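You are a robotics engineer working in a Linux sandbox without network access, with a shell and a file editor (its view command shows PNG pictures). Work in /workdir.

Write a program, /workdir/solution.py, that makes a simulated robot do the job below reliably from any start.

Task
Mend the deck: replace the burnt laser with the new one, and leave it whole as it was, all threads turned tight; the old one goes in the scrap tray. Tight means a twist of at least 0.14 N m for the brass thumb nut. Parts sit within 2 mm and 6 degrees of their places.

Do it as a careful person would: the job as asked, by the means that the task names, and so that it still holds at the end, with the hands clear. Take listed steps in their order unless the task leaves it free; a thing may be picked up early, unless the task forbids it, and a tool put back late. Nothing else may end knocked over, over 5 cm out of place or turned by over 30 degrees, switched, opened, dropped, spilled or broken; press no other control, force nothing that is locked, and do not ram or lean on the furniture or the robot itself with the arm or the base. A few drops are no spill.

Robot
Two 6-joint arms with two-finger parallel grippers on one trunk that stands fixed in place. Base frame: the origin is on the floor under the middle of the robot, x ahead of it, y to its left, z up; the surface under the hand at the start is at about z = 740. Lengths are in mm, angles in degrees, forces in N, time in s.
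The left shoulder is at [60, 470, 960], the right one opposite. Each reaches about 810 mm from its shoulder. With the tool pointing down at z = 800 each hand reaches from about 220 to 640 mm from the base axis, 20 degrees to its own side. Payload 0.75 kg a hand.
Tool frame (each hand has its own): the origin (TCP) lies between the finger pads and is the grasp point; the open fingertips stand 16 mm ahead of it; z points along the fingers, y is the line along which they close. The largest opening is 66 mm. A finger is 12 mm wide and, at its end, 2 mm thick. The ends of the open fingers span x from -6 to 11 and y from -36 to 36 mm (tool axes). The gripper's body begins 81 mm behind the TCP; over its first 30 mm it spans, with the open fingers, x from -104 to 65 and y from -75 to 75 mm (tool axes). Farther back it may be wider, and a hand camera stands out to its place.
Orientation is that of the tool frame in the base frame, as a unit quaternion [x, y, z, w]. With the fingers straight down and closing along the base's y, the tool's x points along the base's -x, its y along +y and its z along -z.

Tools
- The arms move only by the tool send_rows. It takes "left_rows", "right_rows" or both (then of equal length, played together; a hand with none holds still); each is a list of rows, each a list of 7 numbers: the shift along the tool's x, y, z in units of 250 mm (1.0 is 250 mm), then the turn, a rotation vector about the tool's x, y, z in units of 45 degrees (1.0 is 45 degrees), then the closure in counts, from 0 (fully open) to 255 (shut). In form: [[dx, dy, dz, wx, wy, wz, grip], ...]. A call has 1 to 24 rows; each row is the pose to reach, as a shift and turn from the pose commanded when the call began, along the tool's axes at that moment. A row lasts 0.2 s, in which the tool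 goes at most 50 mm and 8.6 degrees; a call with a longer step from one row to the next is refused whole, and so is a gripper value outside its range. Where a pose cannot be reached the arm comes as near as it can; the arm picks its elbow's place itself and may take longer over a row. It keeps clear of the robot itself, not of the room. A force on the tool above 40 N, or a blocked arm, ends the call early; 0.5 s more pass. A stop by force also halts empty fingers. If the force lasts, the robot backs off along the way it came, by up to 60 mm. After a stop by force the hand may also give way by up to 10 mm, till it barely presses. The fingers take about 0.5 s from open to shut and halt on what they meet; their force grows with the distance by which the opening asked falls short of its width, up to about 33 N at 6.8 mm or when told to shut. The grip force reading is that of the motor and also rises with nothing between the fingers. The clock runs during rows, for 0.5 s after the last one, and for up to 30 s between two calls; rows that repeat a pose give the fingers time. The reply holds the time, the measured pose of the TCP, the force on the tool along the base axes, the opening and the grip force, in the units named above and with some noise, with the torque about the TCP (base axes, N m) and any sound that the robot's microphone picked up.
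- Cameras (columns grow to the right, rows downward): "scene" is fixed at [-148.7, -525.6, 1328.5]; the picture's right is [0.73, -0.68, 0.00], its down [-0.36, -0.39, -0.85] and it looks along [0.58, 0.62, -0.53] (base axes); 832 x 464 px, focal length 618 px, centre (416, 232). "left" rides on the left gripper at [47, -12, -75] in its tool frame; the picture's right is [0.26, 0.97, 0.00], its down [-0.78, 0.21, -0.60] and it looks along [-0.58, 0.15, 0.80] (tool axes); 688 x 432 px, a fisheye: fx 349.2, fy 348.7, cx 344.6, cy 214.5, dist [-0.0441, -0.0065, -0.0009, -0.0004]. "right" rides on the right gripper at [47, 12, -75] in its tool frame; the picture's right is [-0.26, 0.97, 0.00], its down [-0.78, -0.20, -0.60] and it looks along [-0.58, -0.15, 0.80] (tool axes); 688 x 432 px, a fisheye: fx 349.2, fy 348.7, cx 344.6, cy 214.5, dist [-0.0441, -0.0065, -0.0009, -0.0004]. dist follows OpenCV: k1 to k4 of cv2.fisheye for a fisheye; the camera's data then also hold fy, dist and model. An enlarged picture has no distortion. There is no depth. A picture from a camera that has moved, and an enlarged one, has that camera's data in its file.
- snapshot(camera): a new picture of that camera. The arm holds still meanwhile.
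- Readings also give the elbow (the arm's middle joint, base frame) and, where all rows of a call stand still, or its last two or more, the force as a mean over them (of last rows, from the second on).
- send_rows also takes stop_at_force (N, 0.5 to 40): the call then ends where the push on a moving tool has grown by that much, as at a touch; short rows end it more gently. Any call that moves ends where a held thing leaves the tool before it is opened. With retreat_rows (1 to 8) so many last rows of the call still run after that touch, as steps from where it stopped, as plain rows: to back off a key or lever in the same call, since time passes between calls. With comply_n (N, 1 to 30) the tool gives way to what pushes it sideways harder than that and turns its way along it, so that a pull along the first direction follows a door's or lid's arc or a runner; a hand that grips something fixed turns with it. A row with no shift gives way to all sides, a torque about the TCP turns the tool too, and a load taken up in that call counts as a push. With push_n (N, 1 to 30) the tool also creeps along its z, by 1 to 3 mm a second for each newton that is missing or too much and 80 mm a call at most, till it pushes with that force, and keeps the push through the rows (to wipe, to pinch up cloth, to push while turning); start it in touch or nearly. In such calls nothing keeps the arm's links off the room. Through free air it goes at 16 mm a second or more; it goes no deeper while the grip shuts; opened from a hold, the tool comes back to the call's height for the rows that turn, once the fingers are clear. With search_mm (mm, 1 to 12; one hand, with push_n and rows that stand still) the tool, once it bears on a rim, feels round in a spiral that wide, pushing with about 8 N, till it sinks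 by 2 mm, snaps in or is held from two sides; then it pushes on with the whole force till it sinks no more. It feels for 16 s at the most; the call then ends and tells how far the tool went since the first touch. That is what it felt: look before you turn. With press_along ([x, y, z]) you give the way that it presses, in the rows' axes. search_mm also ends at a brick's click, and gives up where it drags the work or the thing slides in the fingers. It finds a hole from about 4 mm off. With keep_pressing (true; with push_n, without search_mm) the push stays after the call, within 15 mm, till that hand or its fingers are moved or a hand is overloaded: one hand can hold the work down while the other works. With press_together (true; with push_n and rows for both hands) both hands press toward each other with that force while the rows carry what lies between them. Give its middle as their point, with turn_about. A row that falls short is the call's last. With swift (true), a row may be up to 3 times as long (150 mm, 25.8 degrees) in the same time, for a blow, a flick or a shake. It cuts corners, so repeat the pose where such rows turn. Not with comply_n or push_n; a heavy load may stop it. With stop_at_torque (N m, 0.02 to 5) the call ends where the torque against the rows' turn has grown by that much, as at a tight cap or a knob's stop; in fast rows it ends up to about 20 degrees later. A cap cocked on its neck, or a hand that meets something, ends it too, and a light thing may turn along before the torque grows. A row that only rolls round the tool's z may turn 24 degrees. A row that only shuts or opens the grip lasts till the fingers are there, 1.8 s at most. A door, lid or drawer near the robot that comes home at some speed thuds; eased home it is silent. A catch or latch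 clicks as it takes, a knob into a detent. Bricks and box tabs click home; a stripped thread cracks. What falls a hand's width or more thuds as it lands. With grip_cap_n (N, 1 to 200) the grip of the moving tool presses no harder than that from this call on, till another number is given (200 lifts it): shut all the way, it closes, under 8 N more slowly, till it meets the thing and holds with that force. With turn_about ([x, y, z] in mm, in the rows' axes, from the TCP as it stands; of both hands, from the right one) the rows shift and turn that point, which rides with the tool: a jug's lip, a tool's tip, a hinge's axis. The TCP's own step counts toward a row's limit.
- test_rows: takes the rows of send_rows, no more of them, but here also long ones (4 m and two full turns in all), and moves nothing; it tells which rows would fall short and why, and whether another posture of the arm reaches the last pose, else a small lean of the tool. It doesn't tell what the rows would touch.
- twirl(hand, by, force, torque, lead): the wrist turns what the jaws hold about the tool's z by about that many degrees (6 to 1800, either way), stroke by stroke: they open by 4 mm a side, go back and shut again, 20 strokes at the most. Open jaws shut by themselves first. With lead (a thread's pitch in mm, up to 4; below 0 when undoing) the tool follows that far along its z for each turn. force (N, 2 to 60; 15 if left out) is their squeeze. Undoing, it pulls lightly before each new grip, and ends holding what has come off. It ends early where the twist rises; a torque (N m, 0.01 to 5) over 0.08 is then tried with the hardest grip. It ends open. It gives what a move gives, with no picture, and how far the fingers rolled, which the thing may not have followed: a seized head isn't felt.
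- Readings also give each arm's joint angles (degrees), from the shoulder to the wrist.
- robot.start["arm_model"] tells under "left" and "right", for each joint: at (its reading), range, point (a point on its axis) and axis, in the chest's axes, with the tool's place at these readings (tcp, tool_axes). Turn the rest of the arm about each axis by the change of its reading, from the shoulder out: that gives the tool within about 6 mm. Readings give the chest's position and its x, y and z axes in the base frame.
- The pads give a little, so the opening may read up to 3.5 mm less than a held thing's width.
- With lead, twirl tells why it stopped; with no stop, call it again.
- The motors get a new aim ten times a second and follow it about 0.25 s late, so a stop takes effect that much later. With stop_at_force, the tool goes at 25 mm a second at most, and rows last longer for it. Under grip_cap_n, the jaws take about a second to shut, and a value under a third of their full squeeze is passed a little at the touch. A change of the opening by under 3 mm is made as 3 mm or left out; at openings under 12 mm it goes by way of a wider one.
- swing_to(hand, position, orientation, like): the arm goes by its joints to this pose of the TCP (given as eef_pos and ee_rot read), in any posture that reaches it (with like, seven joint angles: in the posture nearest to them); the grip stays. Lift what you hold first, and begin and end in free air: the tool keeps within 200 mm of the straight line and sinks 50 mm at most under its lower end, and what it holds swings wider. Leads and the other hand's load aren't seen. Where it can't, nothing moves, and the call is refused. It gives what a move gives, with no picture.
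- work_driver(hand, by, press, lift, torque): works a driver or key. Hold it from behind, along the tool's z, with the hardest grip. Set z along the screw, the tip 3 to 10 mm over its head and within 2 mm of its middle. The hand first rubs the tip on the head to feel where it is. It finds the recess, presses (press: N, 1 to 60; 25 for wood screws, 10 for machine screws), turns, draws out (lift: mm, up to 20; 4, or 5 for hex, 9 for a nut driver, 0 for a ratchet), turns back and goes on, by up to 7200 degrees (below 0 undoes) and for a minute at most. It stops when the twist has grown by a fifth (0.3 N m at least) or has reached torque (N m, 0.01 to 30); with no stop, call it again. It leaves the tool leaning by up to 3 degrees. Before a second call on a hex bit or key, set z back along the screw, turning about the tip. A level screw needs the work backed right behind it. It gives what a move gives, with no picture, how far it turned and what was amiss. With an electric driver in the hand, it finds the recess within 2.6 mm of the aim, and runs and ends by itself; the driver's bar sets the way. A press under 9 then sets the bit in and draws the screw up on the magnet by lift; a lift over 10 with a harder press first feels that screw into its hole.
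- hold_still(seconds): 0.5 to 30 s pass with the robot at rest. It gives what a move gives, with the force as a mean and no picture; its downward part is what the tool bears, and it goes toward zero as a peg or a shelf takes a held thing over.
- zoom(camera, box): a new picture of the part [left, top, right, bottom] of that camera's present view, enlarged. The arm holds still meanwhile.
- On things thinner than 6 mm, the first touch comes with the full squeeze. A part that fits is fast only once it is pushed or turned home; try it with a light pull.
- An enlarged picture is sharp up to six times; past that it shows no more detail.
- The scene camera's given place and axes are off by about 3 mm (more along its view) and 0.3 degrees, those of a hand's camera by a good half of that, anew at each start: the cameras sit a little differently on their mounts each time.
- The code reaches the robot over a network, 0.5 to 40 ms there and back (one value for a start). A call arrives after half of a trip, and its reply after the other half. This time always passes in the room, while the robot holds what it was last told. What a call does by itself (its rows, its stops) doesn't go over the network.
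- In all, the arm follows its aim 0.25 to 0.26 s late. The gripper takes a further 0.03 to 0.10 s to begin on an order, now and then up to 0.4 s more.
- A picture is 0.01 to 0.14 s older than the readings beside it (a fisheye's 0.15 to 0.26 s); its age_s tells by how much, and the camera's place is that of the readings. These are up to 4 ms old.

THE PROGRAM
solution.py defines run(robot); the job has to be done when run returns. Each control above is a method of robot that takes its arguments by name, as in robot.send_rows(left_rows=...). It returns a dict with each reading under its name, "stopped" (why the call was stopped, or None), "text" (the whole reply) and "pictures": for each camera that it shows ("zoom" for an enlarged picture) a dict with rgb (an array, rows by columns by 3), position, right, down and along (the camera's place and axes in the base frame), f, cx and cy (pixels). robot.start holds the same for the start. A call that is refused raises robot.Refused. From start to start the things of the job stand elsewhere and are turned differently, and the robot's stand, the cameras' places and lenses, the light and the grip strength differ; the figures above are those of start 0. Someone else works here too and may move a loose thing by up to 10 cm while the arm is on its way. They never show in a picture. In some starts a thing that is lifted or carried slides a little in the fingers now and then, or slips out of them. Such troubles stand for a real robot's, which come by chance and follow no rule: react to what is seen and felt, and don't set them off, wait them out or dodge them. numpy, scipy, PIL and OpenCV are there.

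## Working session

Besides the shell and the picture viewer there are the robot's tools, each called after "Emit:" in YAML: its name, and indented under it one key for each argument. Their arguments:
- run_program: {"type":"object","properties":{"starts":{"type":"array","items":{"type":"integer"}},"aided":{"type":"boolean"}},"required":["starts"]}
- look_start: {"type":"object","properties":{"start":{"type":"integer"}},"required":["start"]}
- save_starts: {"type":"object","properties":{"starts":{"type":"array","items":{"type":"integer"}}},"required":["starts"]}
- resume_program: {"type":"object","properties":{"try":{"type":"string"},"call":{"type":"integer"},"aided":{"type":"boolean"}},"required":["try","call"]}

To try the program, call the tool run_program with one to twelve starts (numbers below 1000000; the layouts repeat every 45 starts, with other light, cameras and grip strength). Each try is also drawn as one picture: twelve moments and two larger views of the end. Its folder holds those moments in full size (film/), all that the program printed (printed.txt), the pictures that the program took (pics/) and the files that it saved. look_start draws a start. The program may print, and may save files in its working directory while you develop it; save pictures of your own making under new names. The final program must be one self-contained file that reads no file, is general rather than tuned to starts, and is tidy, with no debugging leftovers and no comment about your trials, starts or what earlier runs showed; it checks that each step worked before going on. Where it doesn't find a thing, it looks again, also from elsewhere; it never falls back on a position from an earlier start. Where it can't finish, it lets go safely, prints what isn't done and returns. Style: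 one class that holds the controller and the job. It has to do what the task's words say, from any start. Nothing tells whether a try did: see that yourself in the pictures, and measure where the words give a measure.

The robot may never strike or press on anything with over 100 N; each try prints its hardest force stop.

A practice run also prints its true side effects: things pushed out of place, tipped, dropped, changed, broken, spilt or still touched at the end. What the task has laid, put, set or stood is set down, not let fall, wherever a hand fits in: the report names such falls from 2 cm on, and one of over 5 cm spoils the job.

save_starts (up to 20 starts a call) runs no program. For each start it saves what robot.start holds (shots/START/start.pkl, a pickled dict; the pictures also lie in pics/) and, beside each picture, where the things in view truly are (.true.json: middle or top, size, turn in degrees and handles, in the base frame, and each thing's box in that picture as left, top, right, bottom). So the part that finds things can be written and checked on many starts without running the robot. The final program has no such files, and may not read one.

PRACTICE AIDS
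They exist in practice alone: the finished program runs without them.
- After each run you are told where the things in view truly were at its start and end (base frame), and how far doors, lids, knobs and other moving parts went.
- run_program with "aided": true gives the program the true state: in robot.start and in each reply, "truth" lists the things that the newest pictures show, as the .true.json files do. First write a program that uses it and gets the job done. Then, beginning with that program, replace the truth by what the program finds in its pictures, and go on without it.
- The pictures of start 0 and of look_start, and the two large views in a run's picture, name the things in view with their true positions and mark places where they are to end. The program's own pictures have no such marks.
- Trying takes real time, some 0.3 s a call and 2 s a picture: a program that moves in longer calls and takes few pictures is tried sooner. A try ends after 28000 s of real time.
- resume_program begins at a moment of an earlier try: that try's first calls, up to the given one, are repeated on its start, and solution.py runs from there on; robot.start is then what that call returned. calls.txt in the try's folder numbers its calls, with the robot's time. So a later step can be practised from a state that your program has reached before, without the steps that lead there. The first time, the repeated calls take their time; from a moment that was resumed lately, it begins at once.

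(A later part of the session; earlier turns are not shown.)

```bash
cd /workdir; sed -n 1,420p dev/job.py
```

```text
"""Replaces the burnt laser of a drive deck. Poses are 4 x 4 matrices; lengths are in mm, angles in degrees."""
from functools import partial
from itertools import chain
from types import SimpleNamespace

import cv2
import numpy as np
from numpy.linalg import inv, norm
from scipy.linalg import block_diag
from scipy.spatial.transform import Rotation

HANDS = ("left", "right")
SIDE = {"left": 1, "right": -1}
DOWN = np.diag([-1.0, 1.0, -1.0])
MAT = 748.0  # height of the mat's top
CELL = 3.0  # size of a cell of the mat's map
CARRY = 100.0  # height over the mat at which the TCP clears all that lies on it
REACH = 597.0  # greatest distance of the wrist from the shoulder at which the arm is worked
EASY = 565.0  # the distance up to which it works smoothly
STAND = (183.0, 858.0)  # the robot's stand, which the arms keep clear of, reaches to this x and z
ROLL = 168.0  # greatest angle of the last wrist joint
SAG = np.array([0, .8, -1, 0, 0, 0])  # how far the joints commonly hang off their readings
THREAD = 2170.0  # degrees by which a nut turns from the stud's tip to its seat
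TWIST = 0.28  # N m beyond the wrist's friction to which the nuts are tightened
TIGHT = 0.21  # N m that are taken as proof of a tight nut

# Contrasts across an edge, as weights of the picture's features (warmth, greenness, lightness).
WARM, GREEN, LIGHT, RED = (1, 0, 0), (-.3, .95, 0), (0, 0, 1), (.7, -.7, 0)
DARK, PALE, ANY = (.5, 0, -.85), (.7, 0, .7), (0, 0, 0)
NEAR, FAR = 1, -1  # edges that show where they face the camera, or face away from it
UP = np.array([0, 0, 1.0])


# ---- geometry

def turn(axis, degrees):
    return Rotation.from_rotvec(np.asarray(axis, float) * degrees, degrees=True).as_matrix()


def yaw(degrees):
    return turn((0, 0, 1), degrees)


def pitch(degrees):
    return turn((0, 1, 0), degrees)


def angle_between(a, b):
    return np.degrees(np.arctan2(norm(np.cross(a, b)), np.dot(a, b)))


def tilt(pose):
    return angle_between(pose[:3, 2], UP)


def crossing(rays):
    """The point nearest to lines that are given by two points each."""
    across = [np.eye(3) - np.outer(b - a, b - a) / norm(b - a) ** 2 for a, b in rays]
    return np.linalg.solve(sum(across), sum(matrix @ a for matrix, (a, _) in zip(across, rays)))


def frame(position=(0, 0, 0), rotation=np.eye(3)):
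    pose = np.eye(4)
    pose[:3, :3], pose[:3, 3] = rotation, position
    return pose


def apply(pose, points):
    return np.asarray(points, float) @ pose[:3, :3].T + pose[:3, 3]


def rotvec(rotation):
    return Rotation.from_matrix(rotation).as_rotvec(degrees=True)


def heading(pose):
    return np.degrees(np.arctan2(-pose[0, 1], pose[1, 1]))


def flat(pose):
    """The pose laid level on the mat."""
    return frame((*pose[:2, 3], MAT), yaw(heading(pose)))


def blend(a, b, share):
    return frame(a[:3, 3] + share * (b[:3, 3] - a[:3, 3]), a[:3, :3] @ turn(rotvec(a[:3, :3].T @ b[:3, :3]), share))


def raised(pose, height):
    return frame((0, 0, height)) @ pose


def over(pose, height):
    return raised(pose, MAT + height - pose[2, 3])


def grid(reach, step):
    xs, ys = (np.arange(-(r // step), r // step + 1) * step for r in np.broadcast_to(reach, 2))
    return np.stack(np.meshgrid(xs, ys, [0], indexing="ij"), -1)[:, :, 0]


def corners(half, top, bottom=0.0):
    return np.array([(x * half[0], y * half[1], z) for x in (-1, 1) for y in (-1, 1) for z in (bottom, top)], float)


# ---- edge models: a row holds a place, its tangent, its outward normal, its contrast, the normals of two faces and
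# a slope; it shows where just one of these faces the camera and the first points upwards by more than that slope

def line(a, b, outward, contrast, step, facing=0, faces=(UP, 0 * UP), slope=-2):
    a, b = np.array(a, float), np.array(b, float)
    count = max(2, int(norm(b - a) / step))
    points = a + (b - a) * ((np.arange(count) + .5) / count)[:, None]
    front = facing * np.array(outward) if facing else faces[0]
    row = np.r_[(b - a) / norm(b - a), outward, contrast, front, faces[1], slope]
    return np.hstack([points, np.tile(row, (count, 1))])


def box(x0, x1, y0, y1, z, contrast, step, cut=0.0, facing=0):
    return np.vstack([line((x0, y0 + cut, z), (x0, y1 - cut, z), (-1, 0, 0), contrast, step, facing),
                      line((x1, y0 + cut, z), (x1, y1 - cut, z), (1, 0, 0), contrast, step, facing),
                      line((x0 + cut, y0, z), (x1 - cut, y0, z), (0, -1, 0), contrast, step, facing),
                      line((x0 + cut, y1, z), (x1 - cut, y1, z), (0, 1, 0), contrast, step, facing)])


def ring(x, y, z, radius, contrast, count=24, facing=0, face=UP):
    angle = np.arange(count) * 2 * np.pi / count
    outward = np.c_[np.cos(angle), np.sin(angle), 0 * angle]
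    tangent, one = np.cross(UP, outward), np.ones((count, 1))
    front = facing * outward if facing else one * face
    return np.hstack([outward * radius + [x, y, z], tangent, outward, one * contrast, front, one * (0, 0, 0, -2)])


def prism(outline, axis, contrast):
    """The silhouette, from any side, of an outline drawn out along an axis round which it runs anticlockwise."""
    outline, end = np.array(outline, float), np.array(axis) / norm(axis)
    sides = np.cross(np.roll(outline, -1, 0) - outline, end)
    sides /= norm(sides, axis=1, keepdims=True)
    edges = []
    for a, b, side, before in zip(outline, np.roll(outline, -1, 0), sides, np.roll(sides, 1, 0)):
        for first, last, other in ((a, b, -end), (a + axis, b + axis, end), (a, a + axis, before)):
            edges.append(line(first, last, (side + other) / norm(side + other), contrast, 1.3, faces=(side, other)))
    return np.vstack(edges)


def cuboid(x, y, z, contrast):
    return prism([(x, y, 0), (-x, y, 0), (-x, -y, 0), (x, -y, 0)], (0, 0, z), contrast)


def sheen(x, y, z):
    """The rims of a bare metal box's sides and underside, which look pale while they point upwards."""
    half, ways = np.array([x, y, z / 2]), np.vstack([-np.eye(3), np.eye(3)])
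    return np.vstack([line(*[(face + outward + end * np.cross(face, outward)) * half + z / 2 * UP for end in (-1, 1)],
                           outward, PALE, 1.3, faces=(face, 0 * UP), slope=.7)
                      for face in ways[:5] for outward in ways if face @ outward == 0])


def less(contrast):
    return tuple(-c for c in contrast)


def finger_edges(opening):
    edges = []
    for side in (-1, 1):
        y = side * (opening / 2 - .14)
        near, far, outer = np.array([[8.47, y, 14.67], [-1.28, y, 14.67], [8.47, y + side * 2.41, 14.67]])
        back, flank = np.array([-.35, side * .1, -1]), np.array([.2, side * .43, -1])
        lines = ((near, far, (0, -side, 0), DARK, .6), (far + back, far + 16 * back, (0, -side, 0), DARK, .8),
                 (outer + flank, outer + 12 * flank, (1, 0, 1), DARK, .6))
        edges += [line(*arguments, faces=(-UP, 0 * UP)) for arguments in lines]
    return np.vstack(edges)


def laser_edges(stripes, step):
    edges = [box(11, 15.5, -17, 17, 17, stripes, step, .5), box(-15.5, -11, -17, 17, 17, stripes, step, .5),
             box(-7, 7, -18, -4, 17, WARM, step, .5), box(-10, 10, 1, 17, 17, less(LIGHT), step, .5)]
    lens = ring(0, 9, 17.3, 4.5, (-.9, 0, .4), int(max(8, 24 / step)))
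    return np.vstack(edges + [lens] * (stripes == GREEN))


def clip_edges(step):
    spans = ((-27, -19, 0, NEAR), (-14, 14, 10.7, NEAR), (19, 27, 0, NEAR), (-27, 27, 13, FAR))
    sides = [line((x0, y, z), (x1, y, z), (0, np.sign(y), 0), WARM, step, facing)
             for y in (-7, 7) for x0, x1, z, facing in spans]
    ends = [line((x, -5.5, z), (x, 5.5, z), (np.sign(x), 0, 0), WARM, step / 3, facing)
            for x in (-29, 29) for z, facing in ((0, NEAR), (13, FAR))]
    return np.vstack(sides + ends)


def bridge_edges(step):
    return np.vstack([box(-10, 10, -44, -4, 11, WARM, step), ring(0, 32, 16.5, 7, less(LIGHT), int(36 / step)),
                      box(-17, 17, -82, 82, 11, PALE, 2 * step, 2, FAR)])


def tray_edges(step):
    return np.vstack([box(-40, 40, -50, 50, z, RED, step, 7, facing) for z, facing in ((0, NEAR), (22, FAR))])


def walls(x, y, top):
    """A rim as blocks, each given by its middle, its half width and length and its height."""
    return [block for side in (-1, 1) for block in ((x * side, 0, 1.5, y, top), (0, y * side, x, 1.5, top))]


def part(name, edges, rough, step, half, top, doubt, **details):
    """A thing of the job, in its own frame: the origin lies in the middle of its underside.

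    edges and rough: its fine and coarse models from above; step: the pace of a search for it; doubt: how far a fit
    may shift and turn it; body: its model from all sides; hues: the range of its colour; grip: the TCP's place on
    it; side: the turn of the tool that grips it; seat: its place in the deck; entry: the height at which it enters
    there; turned: how far a nut is screwed on.
    """
    usual = dict(hues=None, side=90, entry=7, round=False, blocks=[(0, 0, *half, top)], turned=THREAD, seated=True)
    return SimpleNamespace(name=name, edges=edges, rough=rough, step=step, half=half, top=top, doubt=doubt,
                           pose=None, near=None, bearing=None, **{**usual, **details})


def nut(name, y):
    edges = np.vstack([ring(0, 0, 13.4, 10.4, PALE, 72, FAR), ring(0, 0, 14, 2.85, ANY, 30),
                       ring(0, 0, 14, 9.8, ANY, 48, NEAR), ring(0, 0, 13.4, 10.4, ANY, 48, NEAR)])
    body = np.vstack([prism(ring(0, 0, 6.2, 10.5, ANY, 20)[:, :3], (0, 0, 7.4), WARM),
                      prism(ring(0, 0, 0, 6.4, ANY, 12)[:, :3], (0, 0, 4), WARM),
                      ring(0, 0, 0, 2.85, less(LIGHT), face=-UP), ring(0, 0, 14, 2.85, less(LIGHT))])
    return part(name, edges, ring(0, 0, 13.4, 10.4, WARM), 1.5, (11, 11), 14, (3, 3, 3, .5, .5, .01), body=body,
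                hues=(0, 60), grip=(1, 0, 20), side=-90 * np.sign(y), seat=(0, y, 53), entry=9, round=True)


def laser(name, stripes):
    body = np.vstack([cuboid(16, 19, 17, ANY)[::2], sheen(16, 19, 17), laser_edges(stripes, 1.3)])
    return part(name, laser_edges(stripes, 1), laser_edges(stripes, 4), 1.8, (16, 19), 17, (4, 4, 4, 5, 5, 5),
                body=body, grip=(2.5, 1, 25.5), seat=(0, -26, 20))


def clip():
    profile = ((-29, 0), (-17, 0), (-17, 10.7), (17, 10.7), (17, 0), (29, 0), (29, 13), (-29, 13))
    holes = [ring(x, 0, 0, 2.5, less(LIGHT), 16, face=-UP) for x in (-23.5, 23.5)]
    body = np.vstack([prism([(x, 7, z) for x, z in profile], (0, -14, 0), WARM), *holes])
    return part("clip", clip_edges(1), clip_edges(4), 2, (29, 7), 13, (3, 3, 3, 1.5, 1.5, 4), body=body,
                hues=(-24, 2), grip=(2.5, 0, 19), seat=(0, -36, 27))


def bridge():
    body = np.vstack([cuboid(17, 82, 11, ANY)[::2], bridge_edges(1.3)])
    return part("bridge", bridge_edges(1.5), bridge_edges(4), 2.5, (17, 82), 16.5, (4, 4, 4, 3, 3, 3), body=body,
                blocks=[(0, 0, 17, 82, 11), (0, 32, 12, 12, 16.5)], grip=(2.5, 2, 18), seat=(0, 0, 42), entry=12)


def tray():
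    return part("scrap tray", tray_edges(2), tray_edges(6), 4, (40, 50), 22, (8, 8, 8, 1, 1, 8),
                blocks=walls(39, 49, 22), seated=False)


def middle(thing, pose):
    return apply(pose, (0, 0, thing.top / 2))


def breadth(thing, grasp):
    """How wide a part is between the fingers; grasp: the tool's pose in the part's frame."""
    return 2 * thing.half[int(abs(grasp[1, 1]) > abs(grasp[0, 1]))]


def sideways(thing):
    """The directions in which a part has faces to be gripped by or to lie on."""
    return [yaw(angle)[:, 0] for angle in range(0, 360, 30 if thing.round else 90)]


def tumbles(thing, step):
    """All the ways in which a part may lie, as turns about its middle."""
    turns = []
    for lean in np.linspace(0, 180, 9) if max(thing.half) < 50 else (0, 12, 24):
        count = 1 if thing.round or lean % 180 == 0 else 8 if lean % 180 < 30 or lean > 150 else 12
        turns += [spin @ frame(rotation=pitch(lean) @ yaw(360 * way / count)) @ frame((0, 0, -thing.top / 2))
                  for way in range(count) for spin in spins(thing.body, 180, step)]
    return np.array(turns)


def laid(thing, rotation, down):
    """The pose on the level of a part that is tipped from this rotation till its own direction down points down."""
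    tip = Rotation.align_vectors([-UP], [rotation @ down])[0].as_matrix()
    pose = frame(rotation=tip @ rotation)
    return frame((*-middle(thing, pose)[:2], -apply(pose, thing.body[:, :3])[:, 2].min())) @ pose


def makeshifts(thing, place):
    """Tool poses that grip a part however it lies, each with what it costs in depth of grip and slope of the jaws."""
    for closing in (place[:3, :3] @ side for side in sideways(thing)):
        slope = abs(90 - angle_between(closing, UP))
        if slope < 35:
            across = np.cross(UP, closing) / norm(np.cross(UP, closing))
            for lean in (-20, -10, 0, 10, 20, 32):
                rotation = np.c_[across, closing, np.cross(across, closing)] @ pitch(lean)
                for depth in (5, 2, -1):
                    pose = frame(apply(place, (0, 0, 9.5)), rotation) @ frame((-3, 0, depth - 15))
                    if breadth(thing, inv(place) @ pose) < 60:
                        yield .5 * slope + 2 * (5 - depth), pose


def clearance(points, obstacles):
    """How far points keep from blocks, which are given by the inverses of their poses and their half sizes."""
    inverses, halves = obstacles
    local = points @ inverses[:, :3, :3].transpose(0, 2, 1) + inverses[:, None, :3, 3]
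    return (np.abs(local) - halves[:, None]).max(2).min()


def fingers(opening):
    """Points on both fingers, in the tool's frame."""
    return np.array([(x, side * (opening / 2 + y), 15 - back) for back in (0, 5, 11, 19, 29, 41, 55) for side in (-1, 1)
                     for x in (-1.3 - .35 * back, 3.6, 8.5 + .2 * back) for y in (0, 2.4 + .43 * back)])


DECK_HALF = (73, 86)
FEET = [(56 * a, 72 * b) for a in (-1, 1) for b in (-1, 1)]
OUTLINE = np.vstack([box(-73, 73, -86, 86, 22, WARM, 8)] + [ring(x, y, 19, 8, less(WARM), 6) for x, y in FEET])
CHASSIS = np.vstack([box(-73, 73, -86, 86, 22, PALE, 3), box(-71, 71, -84, 84, 22, less(LIGHT), 3)]
                    + [ring(x, y, 21.2, 4, PALE) for x, y in FEET])
DECK = np.vstack([CHASSIS, box(-39, 39, -50, -2, 27, LIGHT, 1.5, 2, FAR)])
DECK_BLOCKS = [*walls(72, 85, 22), (0, 0, 73, 86, 17), (0, -26, 39, 24, 20), (-50, -6, 4, 54, 26), (0, 32, 13, 13, 33),
               *[block for side in (-1, 1) for block in ((28 * side, -26, 11, 24, 27), (24 * side, -36, 3, 3, 34),
                                                         (0, 70 * side, 7, 7, 42), (0, 70 * side, 3, 3, 62))]]
HOUSING = np.array([(x, y, -81) for x in np.linspace(-104, 65, 6) for y in np.linspace(-75, 75, 6)])
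BULK = np.vstack([fingers(44), corners((20, 75), -81, -81), (60, 0, -81), (-104, 0, -100)])
BENCH = frame((450, -20, MAT))
CELLS = apply(BENCH, grid((258, 480), CELL))


# ---- pictures

def shown(view, model, pose):
    """The edges of a model that show in a view; pose: of the model in the camera's frame."""
    towards, first, second = inv(pose)[:3, 3] - model[:, :3], model[:, 12:15], model[:, 15:18]
    outline = ((towards * first).sum(1) > 0) != ((towards * second).sum(1) > 0)
    return model[outline & (first @ (view["pose"] @ pose)[2, :3] > model[:, 18])]


def features(rgb, blur):
    red, green, blue = cv2.split(cv2.GaussianBlur(rgb.astype(np.float32), (0, 0), blur))
    level = (red + green + blue) / 3 + 25
    return cv2.merge([(red - blue) / level, (1.4 * green - .7 * (red + blue)) / level, .8 * np.log(level)])


def sample(image, pixels):
    rows = pixels.reshape(-1, pixels.shape[-2], 2).astype(np.float32)
    parts = [cv2.remap(image, rows[k:k + 30000], None, cv2.INTER_LINEAR, borderMode=cv2.BORDER_REPLICATE)
             for k in range(0, len(rows), 30000)]
    return np.concatenate(parts).reshape(pixels.shape[:-1] + image.shape[2:])


def prepare(picture, pose=None):
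    if pose is None:
        pose = frame(picture["position"], np.array([picture["right"], picture["down"], picture["along"]]).T)
    hidden = np.pad(np.zeros(np.array(picture["rgb"].shape[:2]) - 6, np.uint8), 3, constant_values=1)
    return dict(picture, pose=pose, smooth=features(picture["rgb"], .8), hidden=hidden)


def project(view, points):
    centre = np.array([view["cx"] - .5, view["cy"] - .5], points.dtype)
    return points[..., :2] / np.maximum(points[..., 2:], 1) * float(view["f"]) + centre


def without(view, hulls):
    """The view with these convex bodies, given in the base frame, masked out."""
    hidden = view["hidden"].copy()
    for hull in hulls:
        pixels = project(view, apply(inv(view["pose"]), hull))
        cv2.fillConvexPoly(hidden, cv2.convexHull(np.clip(pixels, -3e4, 3e4).astype(np.int32)), 1)
    return dict(view, hidden=hidden)


def warmth(view, points):
    """The warmth of colour at these points of the base frame, and whether they show."""
    local = apply(inv(view["pose"]), points)
    pixels = project(view, local)
    return sample(view["smooth"], pixels)[..., 0], (sample(view["hidden"], pixels) == 0) & (local[..., 2] > 20)


def match_edges(view, model, pose, spread):
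    """For each edge point, the picture's best edge within about spread pixels across it."""
    points = apply(pose, model[:, :3])
    pixels = project(view, points)
    along = project(view, points + .1 * model[:, 3:6] @ pose[:3, :3].T) - pixels
    outward = project(view, points + .1 * model[:, 6:9] @ pose[:3, :3].T) - pixels
    normal = np.c_[-along[:, 1], along[:, 0]] / (norm(along, axis=1, keepdims=True) + 1e-9)
    normal *= np.sign((outward * normal).sum(1))[:, None]
    seen = (points[:, 2] > 20) & (sample(view["hidden"], pixels) == 0)
    reach = int(2.5 * spread + 3)
    steps = np.arange(-reach, reach + 1.0)
    profile = sample(view["smooth"], pixels[:, None] + steps[:, None] * normal[:, None])
    fall, contrast = (profile[:, :-2] - profile[:, 2:]) / 2, model[:, None, 9:12]
    fall = np.where(contrast.any(2), (fall * contrast).sum(2), .7 * norm(fall, axis=2))
    before, peak, after = fall[:, :-2], fall[:, 1:-1], fall[:, 2:]
    strength = np.where((peak >= before) & (peak > after) & (peak > .012), peak, 0)
    shift = steps[2:-2] + np.clip(.5 * (before - after) / np.minimum(before - 2 * peak + after, -1e-6), -.5, .5)
    quality = strength / (strength + .04) * np.exp(-.5 * (shift / spread) ** 2)
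    best = np.arange(len(model)), quality.argmax(1)
    return points, normal, shift[best], quality[best] * seen, seen


def fit(view, model, guess, slack, doubt):
    """Refines a model's pose in the base frame and scores it.

    slack: how many pixels it may be off; doubt: the spread of its shift and turn, in its own axes.
    """
    pose = inv(view["pose"]) @ guess
    centre, model = model[:, :3].mean(0), shown(view, model, pose)
    stiffness = np.diag(1 / np.r_[doubt[:3], np.radians(doubt[3:])] ** 2)
    total = np.zeros(6)
    for spread in [*np.geomspace(slack, 1.2, 2 + int(2.5 * np.log(slack))), 1.2]:
        points, normal, shift, quality, _ = match_edges(view, model, pose, spread)
        depth = np.maximum(points[:, 2:], 1)
        pull = np.c_[normal, -(normal * points[:, :2]).sum(1, keepdims=True) / depth] * view["f"] / depth @ pose[:3, :3]
        slope = np.hstack([pull, np.cross(model[:, :3] - centre, pull)])
        change = np.zeros(6)
        for _ in range(3):
            weight = quality / (1 + ((shift - slope @ change) / (.5 * spread)) ** 2) / 8
            change = np.linalg.solve(slope.T @ (slope * weight[:, None]) + stiffness,
                                     slope.T @ (weight * shift) - stiffness @ total)
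        total += change
        rotation = Rotation.from_rotvec(change[3:]).as_matrix()
        pose = pose @ frame(change[:3] + centre - rotation @ centre, rotation)
    *_, quality, seen = match_edges(view, model, pose, 1.5)
    return view["pose"] @ pose, quality.sum() / max(seen.sum(), .3 * len(model))
```

```bash
cd /workdir; sed -n 420,850p dev/job.py
```

```text
def spins(model, swing, step):
    """Turns about the vertical by up to swing, each of which moves a model's rim by step."""
    pace = np.degrees(step / norm(model[:, :2], axis=1).max())
    return [frame(rotation=yaw(angle)) for angle in np.arange(-(swing // pace), swing // pace + 1) * pace]


def rate(view, model, guess, shifts, turns, step):
    """For each turn (rows) and shift of guess: the length of a model's edges that is borne out, and that shows."""
    pose = inv(view["pose"]) @ guess
    scale = view["f"] / np.median(norm(apply(pose, shifts), axis=1))
    image = cv2.GaussianBlur(view["smooth"], (0, 0), max(.3, .33 * step * scale))
    clear = (1 - view["hidden"]).astype(np.float32)
    moved = (shifts @ pose[:3, :3].T).astype(np.float32)[:, None]
    support, length = [], []
    for turned in turns:
        central = pose @ frame(shifts.mean(0)) @ turned
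        edges, ray = shown(view, model, central), inv(central)[:3, 3] / norm(central[:3, 3])
        sides = [apply(pose @ turned, edges[:, :3] + side * edges[:, 6:9]) for side in (-.8 * step, .8 * step)]
        inner, outer = (project(view, moved + points.astype(np.float32)) for points in sides)
        fall, weights = sample(image, inner) - sample(image, outer), edges[:, 9:12].astype(np.float32)
        contrast, free = np.einsum("sek,ek->se", fall, weights), ~weights.any(1)
        contrast[:, free] = .6 * np.sqrt(np.einsum("sek,sek->se", fall[:, free], fall[:, free]))
        seen = sample(clear, inner) * sample(clear, outer) * np.sqrt(1.001 - (edges[:, 3:6] @ ray) ** 2)
        support.append((np.clip(contrast / .3, -1, 1) * seen).sum(1))
        length.append(seen.sum(1))
    return np.array(support), np.array(length)


def search(view, model, guess, shifts, turns, step, count=4):
    """The likeliest poses of a model among these shifts and turns of guess."""
    shifts, turns = shifts.reshape(-1, 3), np.array(turns)
    support, length = rate(view, model, guess, shifts, turns, step)
    scores, found, rim = support / (length + .25 * length.max() + 1), [], norm(model[:, :2], axis=1).max()
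    for _ in range(count):
        t, s = np.unravel_index(scores.argmax(), scores.shape)
        if scores[t, s] > 0:
            found.append(guess @ frame(shifts[s]) @ turns[t])
        alike = rim * norm((turns - turns[t])[:, :3, :3], axis=(1, 2)) < 3.5 * step
        scores[np.ix_(alike, norm(shifts - shifts[s], axis=1) < 2.5 * step)] = 0
    return found


def tinted(view, thing):
    """The view with only the part's own colour left warm."""
    if thing.hues is None:
        return view
    warm, green, light = cv2.split(view["smooth"])
    hue = np.degrees(np.arctan2(green, warm))
    own = np.clip(np.minimum(hue - thing.hues[0], thing.hues[1] - hue) / 6 + .5, 0, 1)
    warm = np.where(warm > 0, np.minimum(warm, .45) * own, np.maximum(warm, -.3))
    return dict(view, smooth=cv2.merge([warm, green, light]))


def suspects(view, thing, points):
    """The places among these where a part, however it lies, is most likely to be."""
    tiles, turns, best = points[:, :2] // 70 @ [100, 1], tumbles(thing, 4.5), []
    for tile in np.unique(tiles):
        support, length = rate(view, thing.body[::4], frame(), points[tiles == tile], turns, 3.5)
        best += zip((support - .3 * length).max(0), points[tiles == tile])
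    found = []
    for _, point in sorted(best, key=lambda entry: -entry[0]):
        if len(found) < 3 and all(norm(point - other) > 30 for other in found):
            found.append(point)
    return found


def recognise(views, thing, point, random):
    """The pose near a point that best explains a part's outline in several views, and how well it does so."""
    turns = tumbles(thing, 4)
    for step, reach, stride, spread in ((3.5, 32, 4, 9), (2.2, 9, 2, 6), (1.5, 5, 1, 3), (1, 4, 1, 0)):
        shifts = grid(reach, step).reshape(-1, 3)
        rates = [rate(view, thing.body[::stride], frame(point), shifts, turns, step) for view in views]
        merits = [support - .25 * length for support, length in rates]
        order = np.argsort(-sum(merit.max(1) for merit in merits))
        picks = [(order[0], merit[order[0]].argmax()) for merit in merits]
        point = crossing([(view["pose"][:3, 3], point + shifts[pick[1]]) for view, pick in zip(views, picks)])
        best = turns[order[0]]
        jitter = Rotation.from_rotvec(random.normal(0, spread, (10, 3)), degrees=True).as_matrix()
        turns = np.array([frame(rotation=nudge) @ one for one in turns[order[:30]] for nudge in (np.eye(3), *jitter)])
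    support, length = np.sum([(support[pick], length[pick]) for (support, length), pick in zip(rates, picks)], 0)
    pose = frame(point) @ best
    if thing.round:
        pose = pose @ frame(rotation=yaw(np.degrees(np.arctan2(pose[2, 1], pose[2, 0]))))
    return pose, support / (length + 20)


def best_fit(view, model, guesses, step, doubt):
    """The best of the fits from these guesses, each off by up to about step, with its score."""
    fits = [fit(view, model, guess, max(3.0, .7 * step * view["f"] / norm((guess - view["pose"])[:3, 3])), doubt)
            for guess in guesses]
    return max(fits, key=lambda result: result[1], default=(None, 0.0))


# ---- the mat's map

def cover(cells, outline, value):
    """Sets the cells within the convex hull of these points."""
    index = (outline[:, 1::-1] - CELLS[0, 0, 1::-1]) / CELL
    cv2.fillConvexPoly(cells, cv2.convexHull(np.round(index).astype(np.int32)), value)


def footprint(thing, rotation):
    """The cells that a part and the open fingers round it cover, as a kernel."""
    local = grid(max(thing.half) + 20, CELL) @ rotation
    x, y = np.abs(local[..., 0]), np.abs(local[..., 1])
    return ((x <= thing.half[0]) & (y <= thing.half[1]) | (x <= thing.half[0] + 12) & (y <= 9)).astype(np.uint8)


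class Repair:
    """The arms' controller and the job. A step that goes wrong raises RuntimeError and is taken up again."""

    def __init__(self, robot):
        self.robot, self.state, self.rested = robot, robot.start, True
        self.shoulder = {hand: np.array([60, 470 * SIDE[hand], 960.0]) for hand in HANDS}
        self.mount = {hand: self.camera_mount(hand) for hand in HANDS}
        self.mount_score = {hand: 0.0 for hand in HANDS}
        self.aim = {hand: None for hand in HANDS}
        self.grip = {hand: 0.0 for hand in HANDS}
        self.slack = {hand: np.array([[-.05, .3, -.1, -.25, -.35, -.2], [.15, 2.7, .7, .25, .3, .2]]) for hand in HANDS}
        # The joints' true angles less their readings: at the last sighting of the deck, and on the whole.
        self.offset = {hand: SAG.copy() for hand in HANDS}
        self.bias = np.array([SAG, SAG])
        self.doubt = np.diag(np.r_[6, 6, .5, [1.5, 1.5, 2, 3, 3, 2.5] * 2] ** 2)
        self.sighted, self.parked = set(), set()
        self.held = {hand: None for hand in HANDS}
        self.hold = {hand: None for hand in HANDS}
        self.deck, self.home, self.lost_deck = None, None, False
        self.bare = np.zeros(CELLS.shape[:2], np.uint8)
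        self.blue, self.leaflet = -.2, None  # the warmth under which the mat is bare; the leaflet's x
        self.nuts = [nut("right nut", -70), nut("left nut", 70)]
        self.bridge, self.clip, self.tray = bridge(), clip(), tray()
        self.burnt, self.new = laser("burnt laser", RED), laser("new laser", GREEN)
        self.new.seated = False
        self.random, self.setbacks = np.random.default_rng(0), 0
        self.things = [*self.nuts, self.bridge, self.clip, self.burnt, self.new, self.tray]

    # ---- kinematics

    @staticmethod
    def camera_mount(hand):
        side = SIDE[hand]
        axes = [[.2577 * side, .9662, 0], [-.7755, .2068 * side, -.5965], [-.5768, .1526 * side, .8025]]
        return frame((47.1, -12.5 * side, -75.9), Rotation.from_matrix(np.transpose(axes)).as_matrix())

    def forward(self, hand, q):
        rotation = yaw(q[0])
        point = self.shoulder[hand] + rotation @ pitch(q[1]) @ [60, 0, 300]
        rotation = rotation @ pitch(q[1] + q[2])
        point = point + 300 * rotation[:, 2]
        rotation = rotation @ yaw(q[3]) @ pitch(q[4]) @ yaw(q[5])
        return frame(point + 199.7 * rotation[:, 2], rotation)

    def wrist(self, hand, pose):
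        return pose[:3, 3] - 199.7 * pose[:3, 2] - self.shoulder[hand]

    def inverse(self, hand, pose):
        upper, fore, crank = np.hypot(300, 60), 300.0, np.arctan2(60, 300)
        x, y, z = self.wrist(hand, pose)
        bend = np.arccos(np.clip((x * x + y * y + z * z - upper ** 2 - fore ** 2) / (2 * upper * fore), -1, 1))
        lift = np.arctan2(np.hypot(x, y), z) - np.arctan2(fore * np.sin(bend), upper + fore * np.cos(bend))
        q = np.degrees([np.arctan2(y, x), lift - crank, bend + crank])
        rest = (yaw(q[0]) @ pitch(q[1] + q[2])).T @ pose[:3, :3]
        return np.r_[q, np.degrees([np.arctan2(rest[1, 2], rest[0, 2]), np.arccos(rest[2, 2]),
                                    np.arctan2(rest[2, 1], -rest[2, 0])])]

    def reading(self, hand):
        return frame(self.state[hand + "_eef_pos"], Rotation.from_quat(self.state[hand + "_ee_rot"]).as_matrix())

    def joints(self, hand):
        return self.inverse(hand, self.reading(hand))

    def tool(self, hand):
        """Where the tool truly is."""
        return self.forward(hand, self.joints(hand) + self.offset[hand])

    def width(self, hand):
        return self.state[hand + "_gripper_width"]

    def play(self, hand, q):
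        """How far each joint rests from its aim after turning up (first row) and down (second row)."""
        play = self.slack[hand].copy()
        play[:, 1] += (norm(self.wrist(hand, self.forward(hand, q))[:2]) - 500) * np.array([.0015, .0042])
        return play

    def jacobian(self, hand, q, point):
        pose = self.forward(hand, q)
        moved = [self.forward(hand, q + nudge) for nudge in np.eye(6) * .01]
        return np.transpose([np.r_[apply(m, point) - apply(pose, point), rotvec(m[:3, :3] @ pose[:3, :3].T)]
                             for m in moved]) / .01

    def miss(self, hand, goal, point=(0, 0, 10)):
        tool = self.tool(hand)
        return np.r_[apply(goal, point) - apply(tool, point), rotvec(goal[:3, :3] @ tool[:3, :3].T)]

    def radius(self, hand, points):
        return norm(points[..., :2] - self.shoulder[hand][:2], axis=-1)

    def nearest(self, pose):
        return min(HANDS, key=lambda hand: self.radius(hand, pose[:3, 3]))

    def leaflet_gap(self, points):
        """How far these points keep from the leaflet, which leans back from behind the mat."""
        return np.min(self.leaflet + .5 * (points[:, 2] - MAT) - points[:, 0])

    def feasible(self, hand, pose):
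        q = self.inverse(hand, pose)
        bulk = apply(self.forward(hand, q - self.offset[hand]), BULK)[:, ::2]
        return (norm(self.wrist(hand, pose)) < REACH and 15 < q[4] < 120 and abs(q[5]) < ROLL - 3
                and self.leaflet_gap(apply(pose, HOUSING)) > 3 and (bulk > STAND).any(1).all())

    def leaned(self, hand, pose, easy=REACH):
        """The pose tipped as far as it must be to be feasible, best about the line of closing; and a cost."""
        x, y = (pose[:2, 3] - self.shoulder[hand][:2]) / self.radius(hand, pose[:3, 3])
        choices = [(None, np.inf)]
        for weight, axis in ((1, pose[:3, 1]), (3, (y, -x, 0)), (4, (0, 1, 0))):
            for lean in range(-24, 25, 2):
                tip = frame(apply(pose, (0, 0, 10)), turn(axis, lean) @ pose[:3, :3])
                tipped = tip @ frame((0, 0, -10 - abs(lean) / 12))
                if self.feasible(hand, tipped):
                    choices.append((tipped, weight * abs(lean) + .7 * max(norm(self.wrist(hand, tipped)) - easy, 0)))
        return min(choices, key=lambda choice: choice[1])

    # ---- motion

    def call(self, name, **arguments):
        self.state = getattr(self.robot, name)(**arguments)
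        self.rested = name == "hold_still"
        if self.state["stopped"]:
            self.aim = dict.fromkeys(HANDS)
        for hand, thing in self.held.items():
            if thing is not None and self.width(hand) < 2 * min(thing.half) - 6:
                self.misplace(thing)
                raise RuntimeError(f"the {thing.name} slipped from the {hand} hand")
        if self.state["stopped"] and "stop_at_torque" not in arguments:
            raise RuntimeError(self.state["stopped"])

    def rest(self):
        if not self.rested:
            self.call("hold_still", seconds=.5)

    def aimed(self, hand):
        """The joints' present aim; where a stop has left it unknown, it is set anew to where the arm is."""
        if self.aim[hand] is None:
            q = self.joints(hand)
            q -= self.play(hand, q).mean(0)
            q[2] = max(q[2], 17)
            pose = self.forward(hand, q)
            self.call("swing_to", hand=hand, position=pose[:3, 3].tolist(), like=self.state[hand + "_joint angles"],
                      orientation=Rotation.from_matrix(pose[:3, :3]).as_quat().tolist())
            self.aim[hand] = q
        return self.aim[hand]

    def rows(self, hand, steps, aim, opening=None, **options):
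        """Plays steps of shift and turn that lead to this aim, then sets the jaws."""
        rows = [[*np.divide(step[:3], 250), *np.divide(step[3:], 45), self.grip[hand]] for step in steps]
        if opening is not None:
            self.grip[hand] = 255 * float(np.clip(1 - opening / 66, 0, 1))
            rows.append((rows[-1][:6] if rows else [0] * 6) + [self.grip[hand]])
        self.aim[hand] = None
        self.parked.discard(hand)
        self.call("send_rows", **{hand + "_rows": np.array(rows).tolist()}, **options)
        if "out of reach" in self.state["text"]:
            self.call("send_rows", **{hand + "_rows": [[0, 0, -.04, 0, 0, 0, self.grip[hand]]]})
            raise RuntimeError(f"the {hand} arm fell short of its goal")
        if not self.state["stopped"]:
            self.aim[hand] = aim

    def between(self, hand, first, last):
        """Aims that lead from first to last by steps short enough for a row."""
        for count in range(int(abs(last - first).max() / 20) + 1, 200):
            aims = np.linspace(first, last, count + 1)
            poses = [self.forward(hand, q) for q in aims]
            steps = [inv(a) @ b for a, b in zip(poses, poses[1:])]
            if all(norm(step[:3, 3]) < 44 and norm(rotvec(step[:3, :3])) < 8 for step in steps):
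                break
        return list(aims[1:])

    def send(self, hand, aims, opening=None):
        """Takes the joints through these aims."""
        path = [self.aimed(hand)]
        for q in aims:
            path += self.between(hand, path[-1], np.r_[q[:2], max(q[2], 15), q[3:]])
        for first in range(1, len(path), 23):
            origin, batch = inv(self.forward(hand, path[first - 1])), path[first:first + 23]
            steps = [origin @ self.forward(hand, q) for q in batch]
            self.rows(hand, [np.r_[step[:3, 3], rotvec(step[:3, :3])] for step in steps], batch[-1],
                      opening if first + 23 >= len(path) else None)

    def roll(self, hand, angle, pace=23.9, **options):
        """Turns the last wrist joint alone to this angle."""
        aim = self.aimed(hand)
        change = angle - aim[5]
        count = min(int(abs(change) / pace) + 1, 24)
        steps = [(0, 0, 0, 0, 0, change * k / count) for k in range(1, count + 1)]
        self.rows(hand, steps, np.r_[aim[:5], angle], **options)

    def lead(self, hand, wanted, change, least):
        """The aim that brings each joint to its wanted angle despite its friction."""
        low, high = self.play(hand, wanted)
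        idle = np.clip(wanted - self.aimed(hand), low + .3 * (high - low), high - .3 * (high - low))
        return wanted - np.where(change > least, low, np.where(change < -least, high, idle))

    def glide(self, hand, goal, step=25.0, ease=False):
        """Moves in a straight line; ease takes the strain off the shoulder at the end, lest it creep on."""
        self.aimed(hand)
        first, last = self.joints(hand), self.inverse(hand, goal) - self.offset[hand]
        last[5] = np.clip(last[5], -ROLL - 3, ROLL + 3)
        start, end = (self.forward(hand, np.r_[q[:5], 0]) for q in (first, last))
        count = int(max(norm(end[:3, 3] - start[:3, 3]) / step, norm((last - first)[3:]) / 7.5)) + 1
        aims, before = [], first
        for share in np.arange(1, count + 1) / count:
            q = self.inverse(hand, blend(start, end, share))
            q[5] = first[5] + share * (last[5] - first[5])
            aims.append(self.lead(hand, q, q - before, .15 / count))
            before = q
        if ease:
            aims += [aims[-1], np.r_[aims[-1][0], last[1] - self.play(hand, last)[:, 1].mean(), aims[-1][2:]]]
        self.send(hand, aims)

    def settle(self, hand, goal, across, height, angle, point=(0, 0, 10), tries=8):
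        """Corrects the pose to these tolerances, sparing the joints that move in jerks, and learns their play."""
        scale = 1 / np.array([across, across, height, angle, angle, angle])
        extra = np.zeros(6)
        for _ in range(tries):
            miss = self.miss(hand, goal, point) * scale
            if max(norm(miss[:2]), abs(miss[2]), norm(miss[3:])) <= 1:
                break
            q = self.joints(hand)
            slope = self.jacobian(hand, q + self.offset[hand], point) * scale[:, None]
            choices = []
            for pattern in range(16):
                free = np.array([1, 1] + [pattern >> k & 1 for k in range(4)], bool)
                change, used = np.zeros(6), slope[:, free]
                change[free] = np.linalg.solve(used.T @ used + .02 * np.eye(free.sum()), used.T @ miss)
                jerks = np.where(free, np.maximum(.38 - np.abs(change), .12), 0) * [0, 0, 1, 1, 1, 1]
                choices.append((norm(miss - slope @ change) ** 2 + norm(slope * jerks) ** 2, change))
            change = min(choices, key=lambda choice: choice[0])[1]
            moving = np.abs(change) > [.02, .04, .01, .01, .01, .01]
            way = np.sign(change) * moving
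            extra = np.where(extra * way > 0, extra, 0)
            aim = self.lead(hand, q + change * moving, way, .5) + extra - way * [0, .12, 0, 0, 0, 0]
            self.send(hand, [aim])
            moved = self.joints(hand) - q
            stuck = moving & (moved * way < .4 * np.abs(change))
            extra = np.where(stuck, extra + way * [.06, .2, .12, .12, .12, .1], 0)
            for j in np.flatnonzero(moving & ~stuck & (np.abs(moved) > .08)):
                edge = int(way[j] < 0), j
                self.slack[hand][edge] += (.4 if j < 2 else .15) * (q[j] + moved[j] - aim[j] - self.play(hand, q)[edge])
        self.trace("settle", _, self.miss(hand, goal, point))

    def jaws(self, hand, opening, press=None):
        """Sets the jaws with the arm at ease, or with the shoulder aimed press degrees lower than it can hold."""
        q = self.joints(hand)
        aim = self.lead(hand, q, np.zeros(6), 1)
        if press is not None:
            aim[1] = q[1] - self.play(hand, q)[0, 1] + press
        self.send(hand, [aim], opening)

    def rise(self, hand, height=CARRY):
        tool = self.tool(hand)
        if tool[2, 3] < MAT + height - 8:
            self.glide(hand, over(tool, height), 15)

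    def park(self, hand):
        if hand not in self.parked:
            self.rise(hand)
            self.glide(hand, frame((330, 400 * SIDE[hand], MAT + 240), DOWN), 40)
            self.parked.add(hand)

    def travel(self, hand, goal, height=CARRY):
        """Takes the hand over the goal, clear of the other hand, of the leaflet and of all that lies on the mat."""
        self.park(HANDS[1 - HANDS.index(hand)])
        if self.leaflet is not None:
            ends = np.array([over(pose, height)[:3, 3] for pose in (goal, self.tool(hand))])
            height += min(max(0, -2 * self.leaflet_gap(ends + [135, 0, 81])), 70)
        self.rise(hand, min(height, CARRY + 70))
        self.glide(hand, over(goal, height), 35)

    def vantage(self, hand, pose, height):
        """A pose within reach from which the hand's camera looks down on a place."""
        away = pose[:2, 3] - self.shoulder[hand][:2]
        limit = np.sqrt((REACH - 25) ** 2 - (height - 12) ** 2)
        x, y = self.shoulder[hand][:2] + away * min(1, limit / norm(away))
        return frame((max(x, STAND[0] + 35), y, MAT + height), yaw(np.degrees(np.arctan2(away[1], away[0]))) @ DOWN)

    # ---- seeing

    def zoom(self, hand, points=None, margin=10):
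        """An enlarged picture of these points of the base frame, or the widest one; the fingers are masked."""
        self.rest()
        tool, low, high = self.tool(hand), np.array([100, 0]), np.array([590, 432])
        if points is not None:
            lens, local = self.robot.start["pictures"][hand], apply(inv(tool @ self.mount[hand]), points)
            radius = np.maximum(norm(local[:, :2], axis=1), 1e-6)
            angle = np.minimum(np.arctan2(radius, local[:, 2]), .85)
            angle = angle * (1 + sum(k * angle ** (2 * i + 2) for i, k in enumerate(lens["dist"])))
            pixels = local[:, :2] * (angle / radius)[:, None] * [lens["f"], lens["fy"]] + [lens["cx"], lens["cy"]]
            low = np.clip(pixels.min(0) - margin, low, high - 90)
            high = np.clip(pixels.max(0) + margin, low + 80, high)
        reply = self.robot.zoom(camera=hand, box=[int(v) for v in (*low, *high)])
        view = prepare(reply["pictures"]["zoom"], tool @ self.mount[hand])
        finger = np.array([(9.5, -.7, 15.5), (-2.3, -.7, 15.5), (9.5, 3, 15.5), (20, -.7, -40), (-22, -.7, -40),
                           (20, 28, -40), (-22, 28, -40), (22, -.7, -68), (-22, -.7, -68), (22, 34, -68)])
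        finger[:, 1] += self.width(hand) / 2
        return dict(without(view, [apply(tool, finger * [1, side, 1]) for side in (-1, 1)]), whole=view["hidden"])

    def calibrate(self, hand):
        """Finds where the camera sits from the fingertips in its picture."""
        if self.mount_score[hand] < .72:
            self.rest()
            tool, edges = self.tool(hand), finger_edges(self.width(hand))
            view = self.zoom(hand, apply(tool, edges[:, :3]), 14)
            pose, score = fit(dict(view, hidden=view["whole"]), edges, tool, 25, (4, 4, 4, .01, .01, .01))
            self.trace("calibrate", hand, score, (inv(pose) @ view["pose"] - self.mount[hand])[:3, 3])
            if score > max(self.mount_score[hand], .55):
                self.mount[hand], self.mount_score[hand] = inv(pose) @ view["pose"], score

    def holder(self, thing):
        return next((hand for hand in HANDS if self.held[hand] is thing), None)

    def seat(self, thing):
        return self.deck @ frame(thing.seat)

    def place(self, thing):
        hand = self.holder(thing)
        if hand is not None:
            return self.tool(hand) @ self.hold[hand]
        return self.seat(thing) if thing.seated else thing.pose
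```

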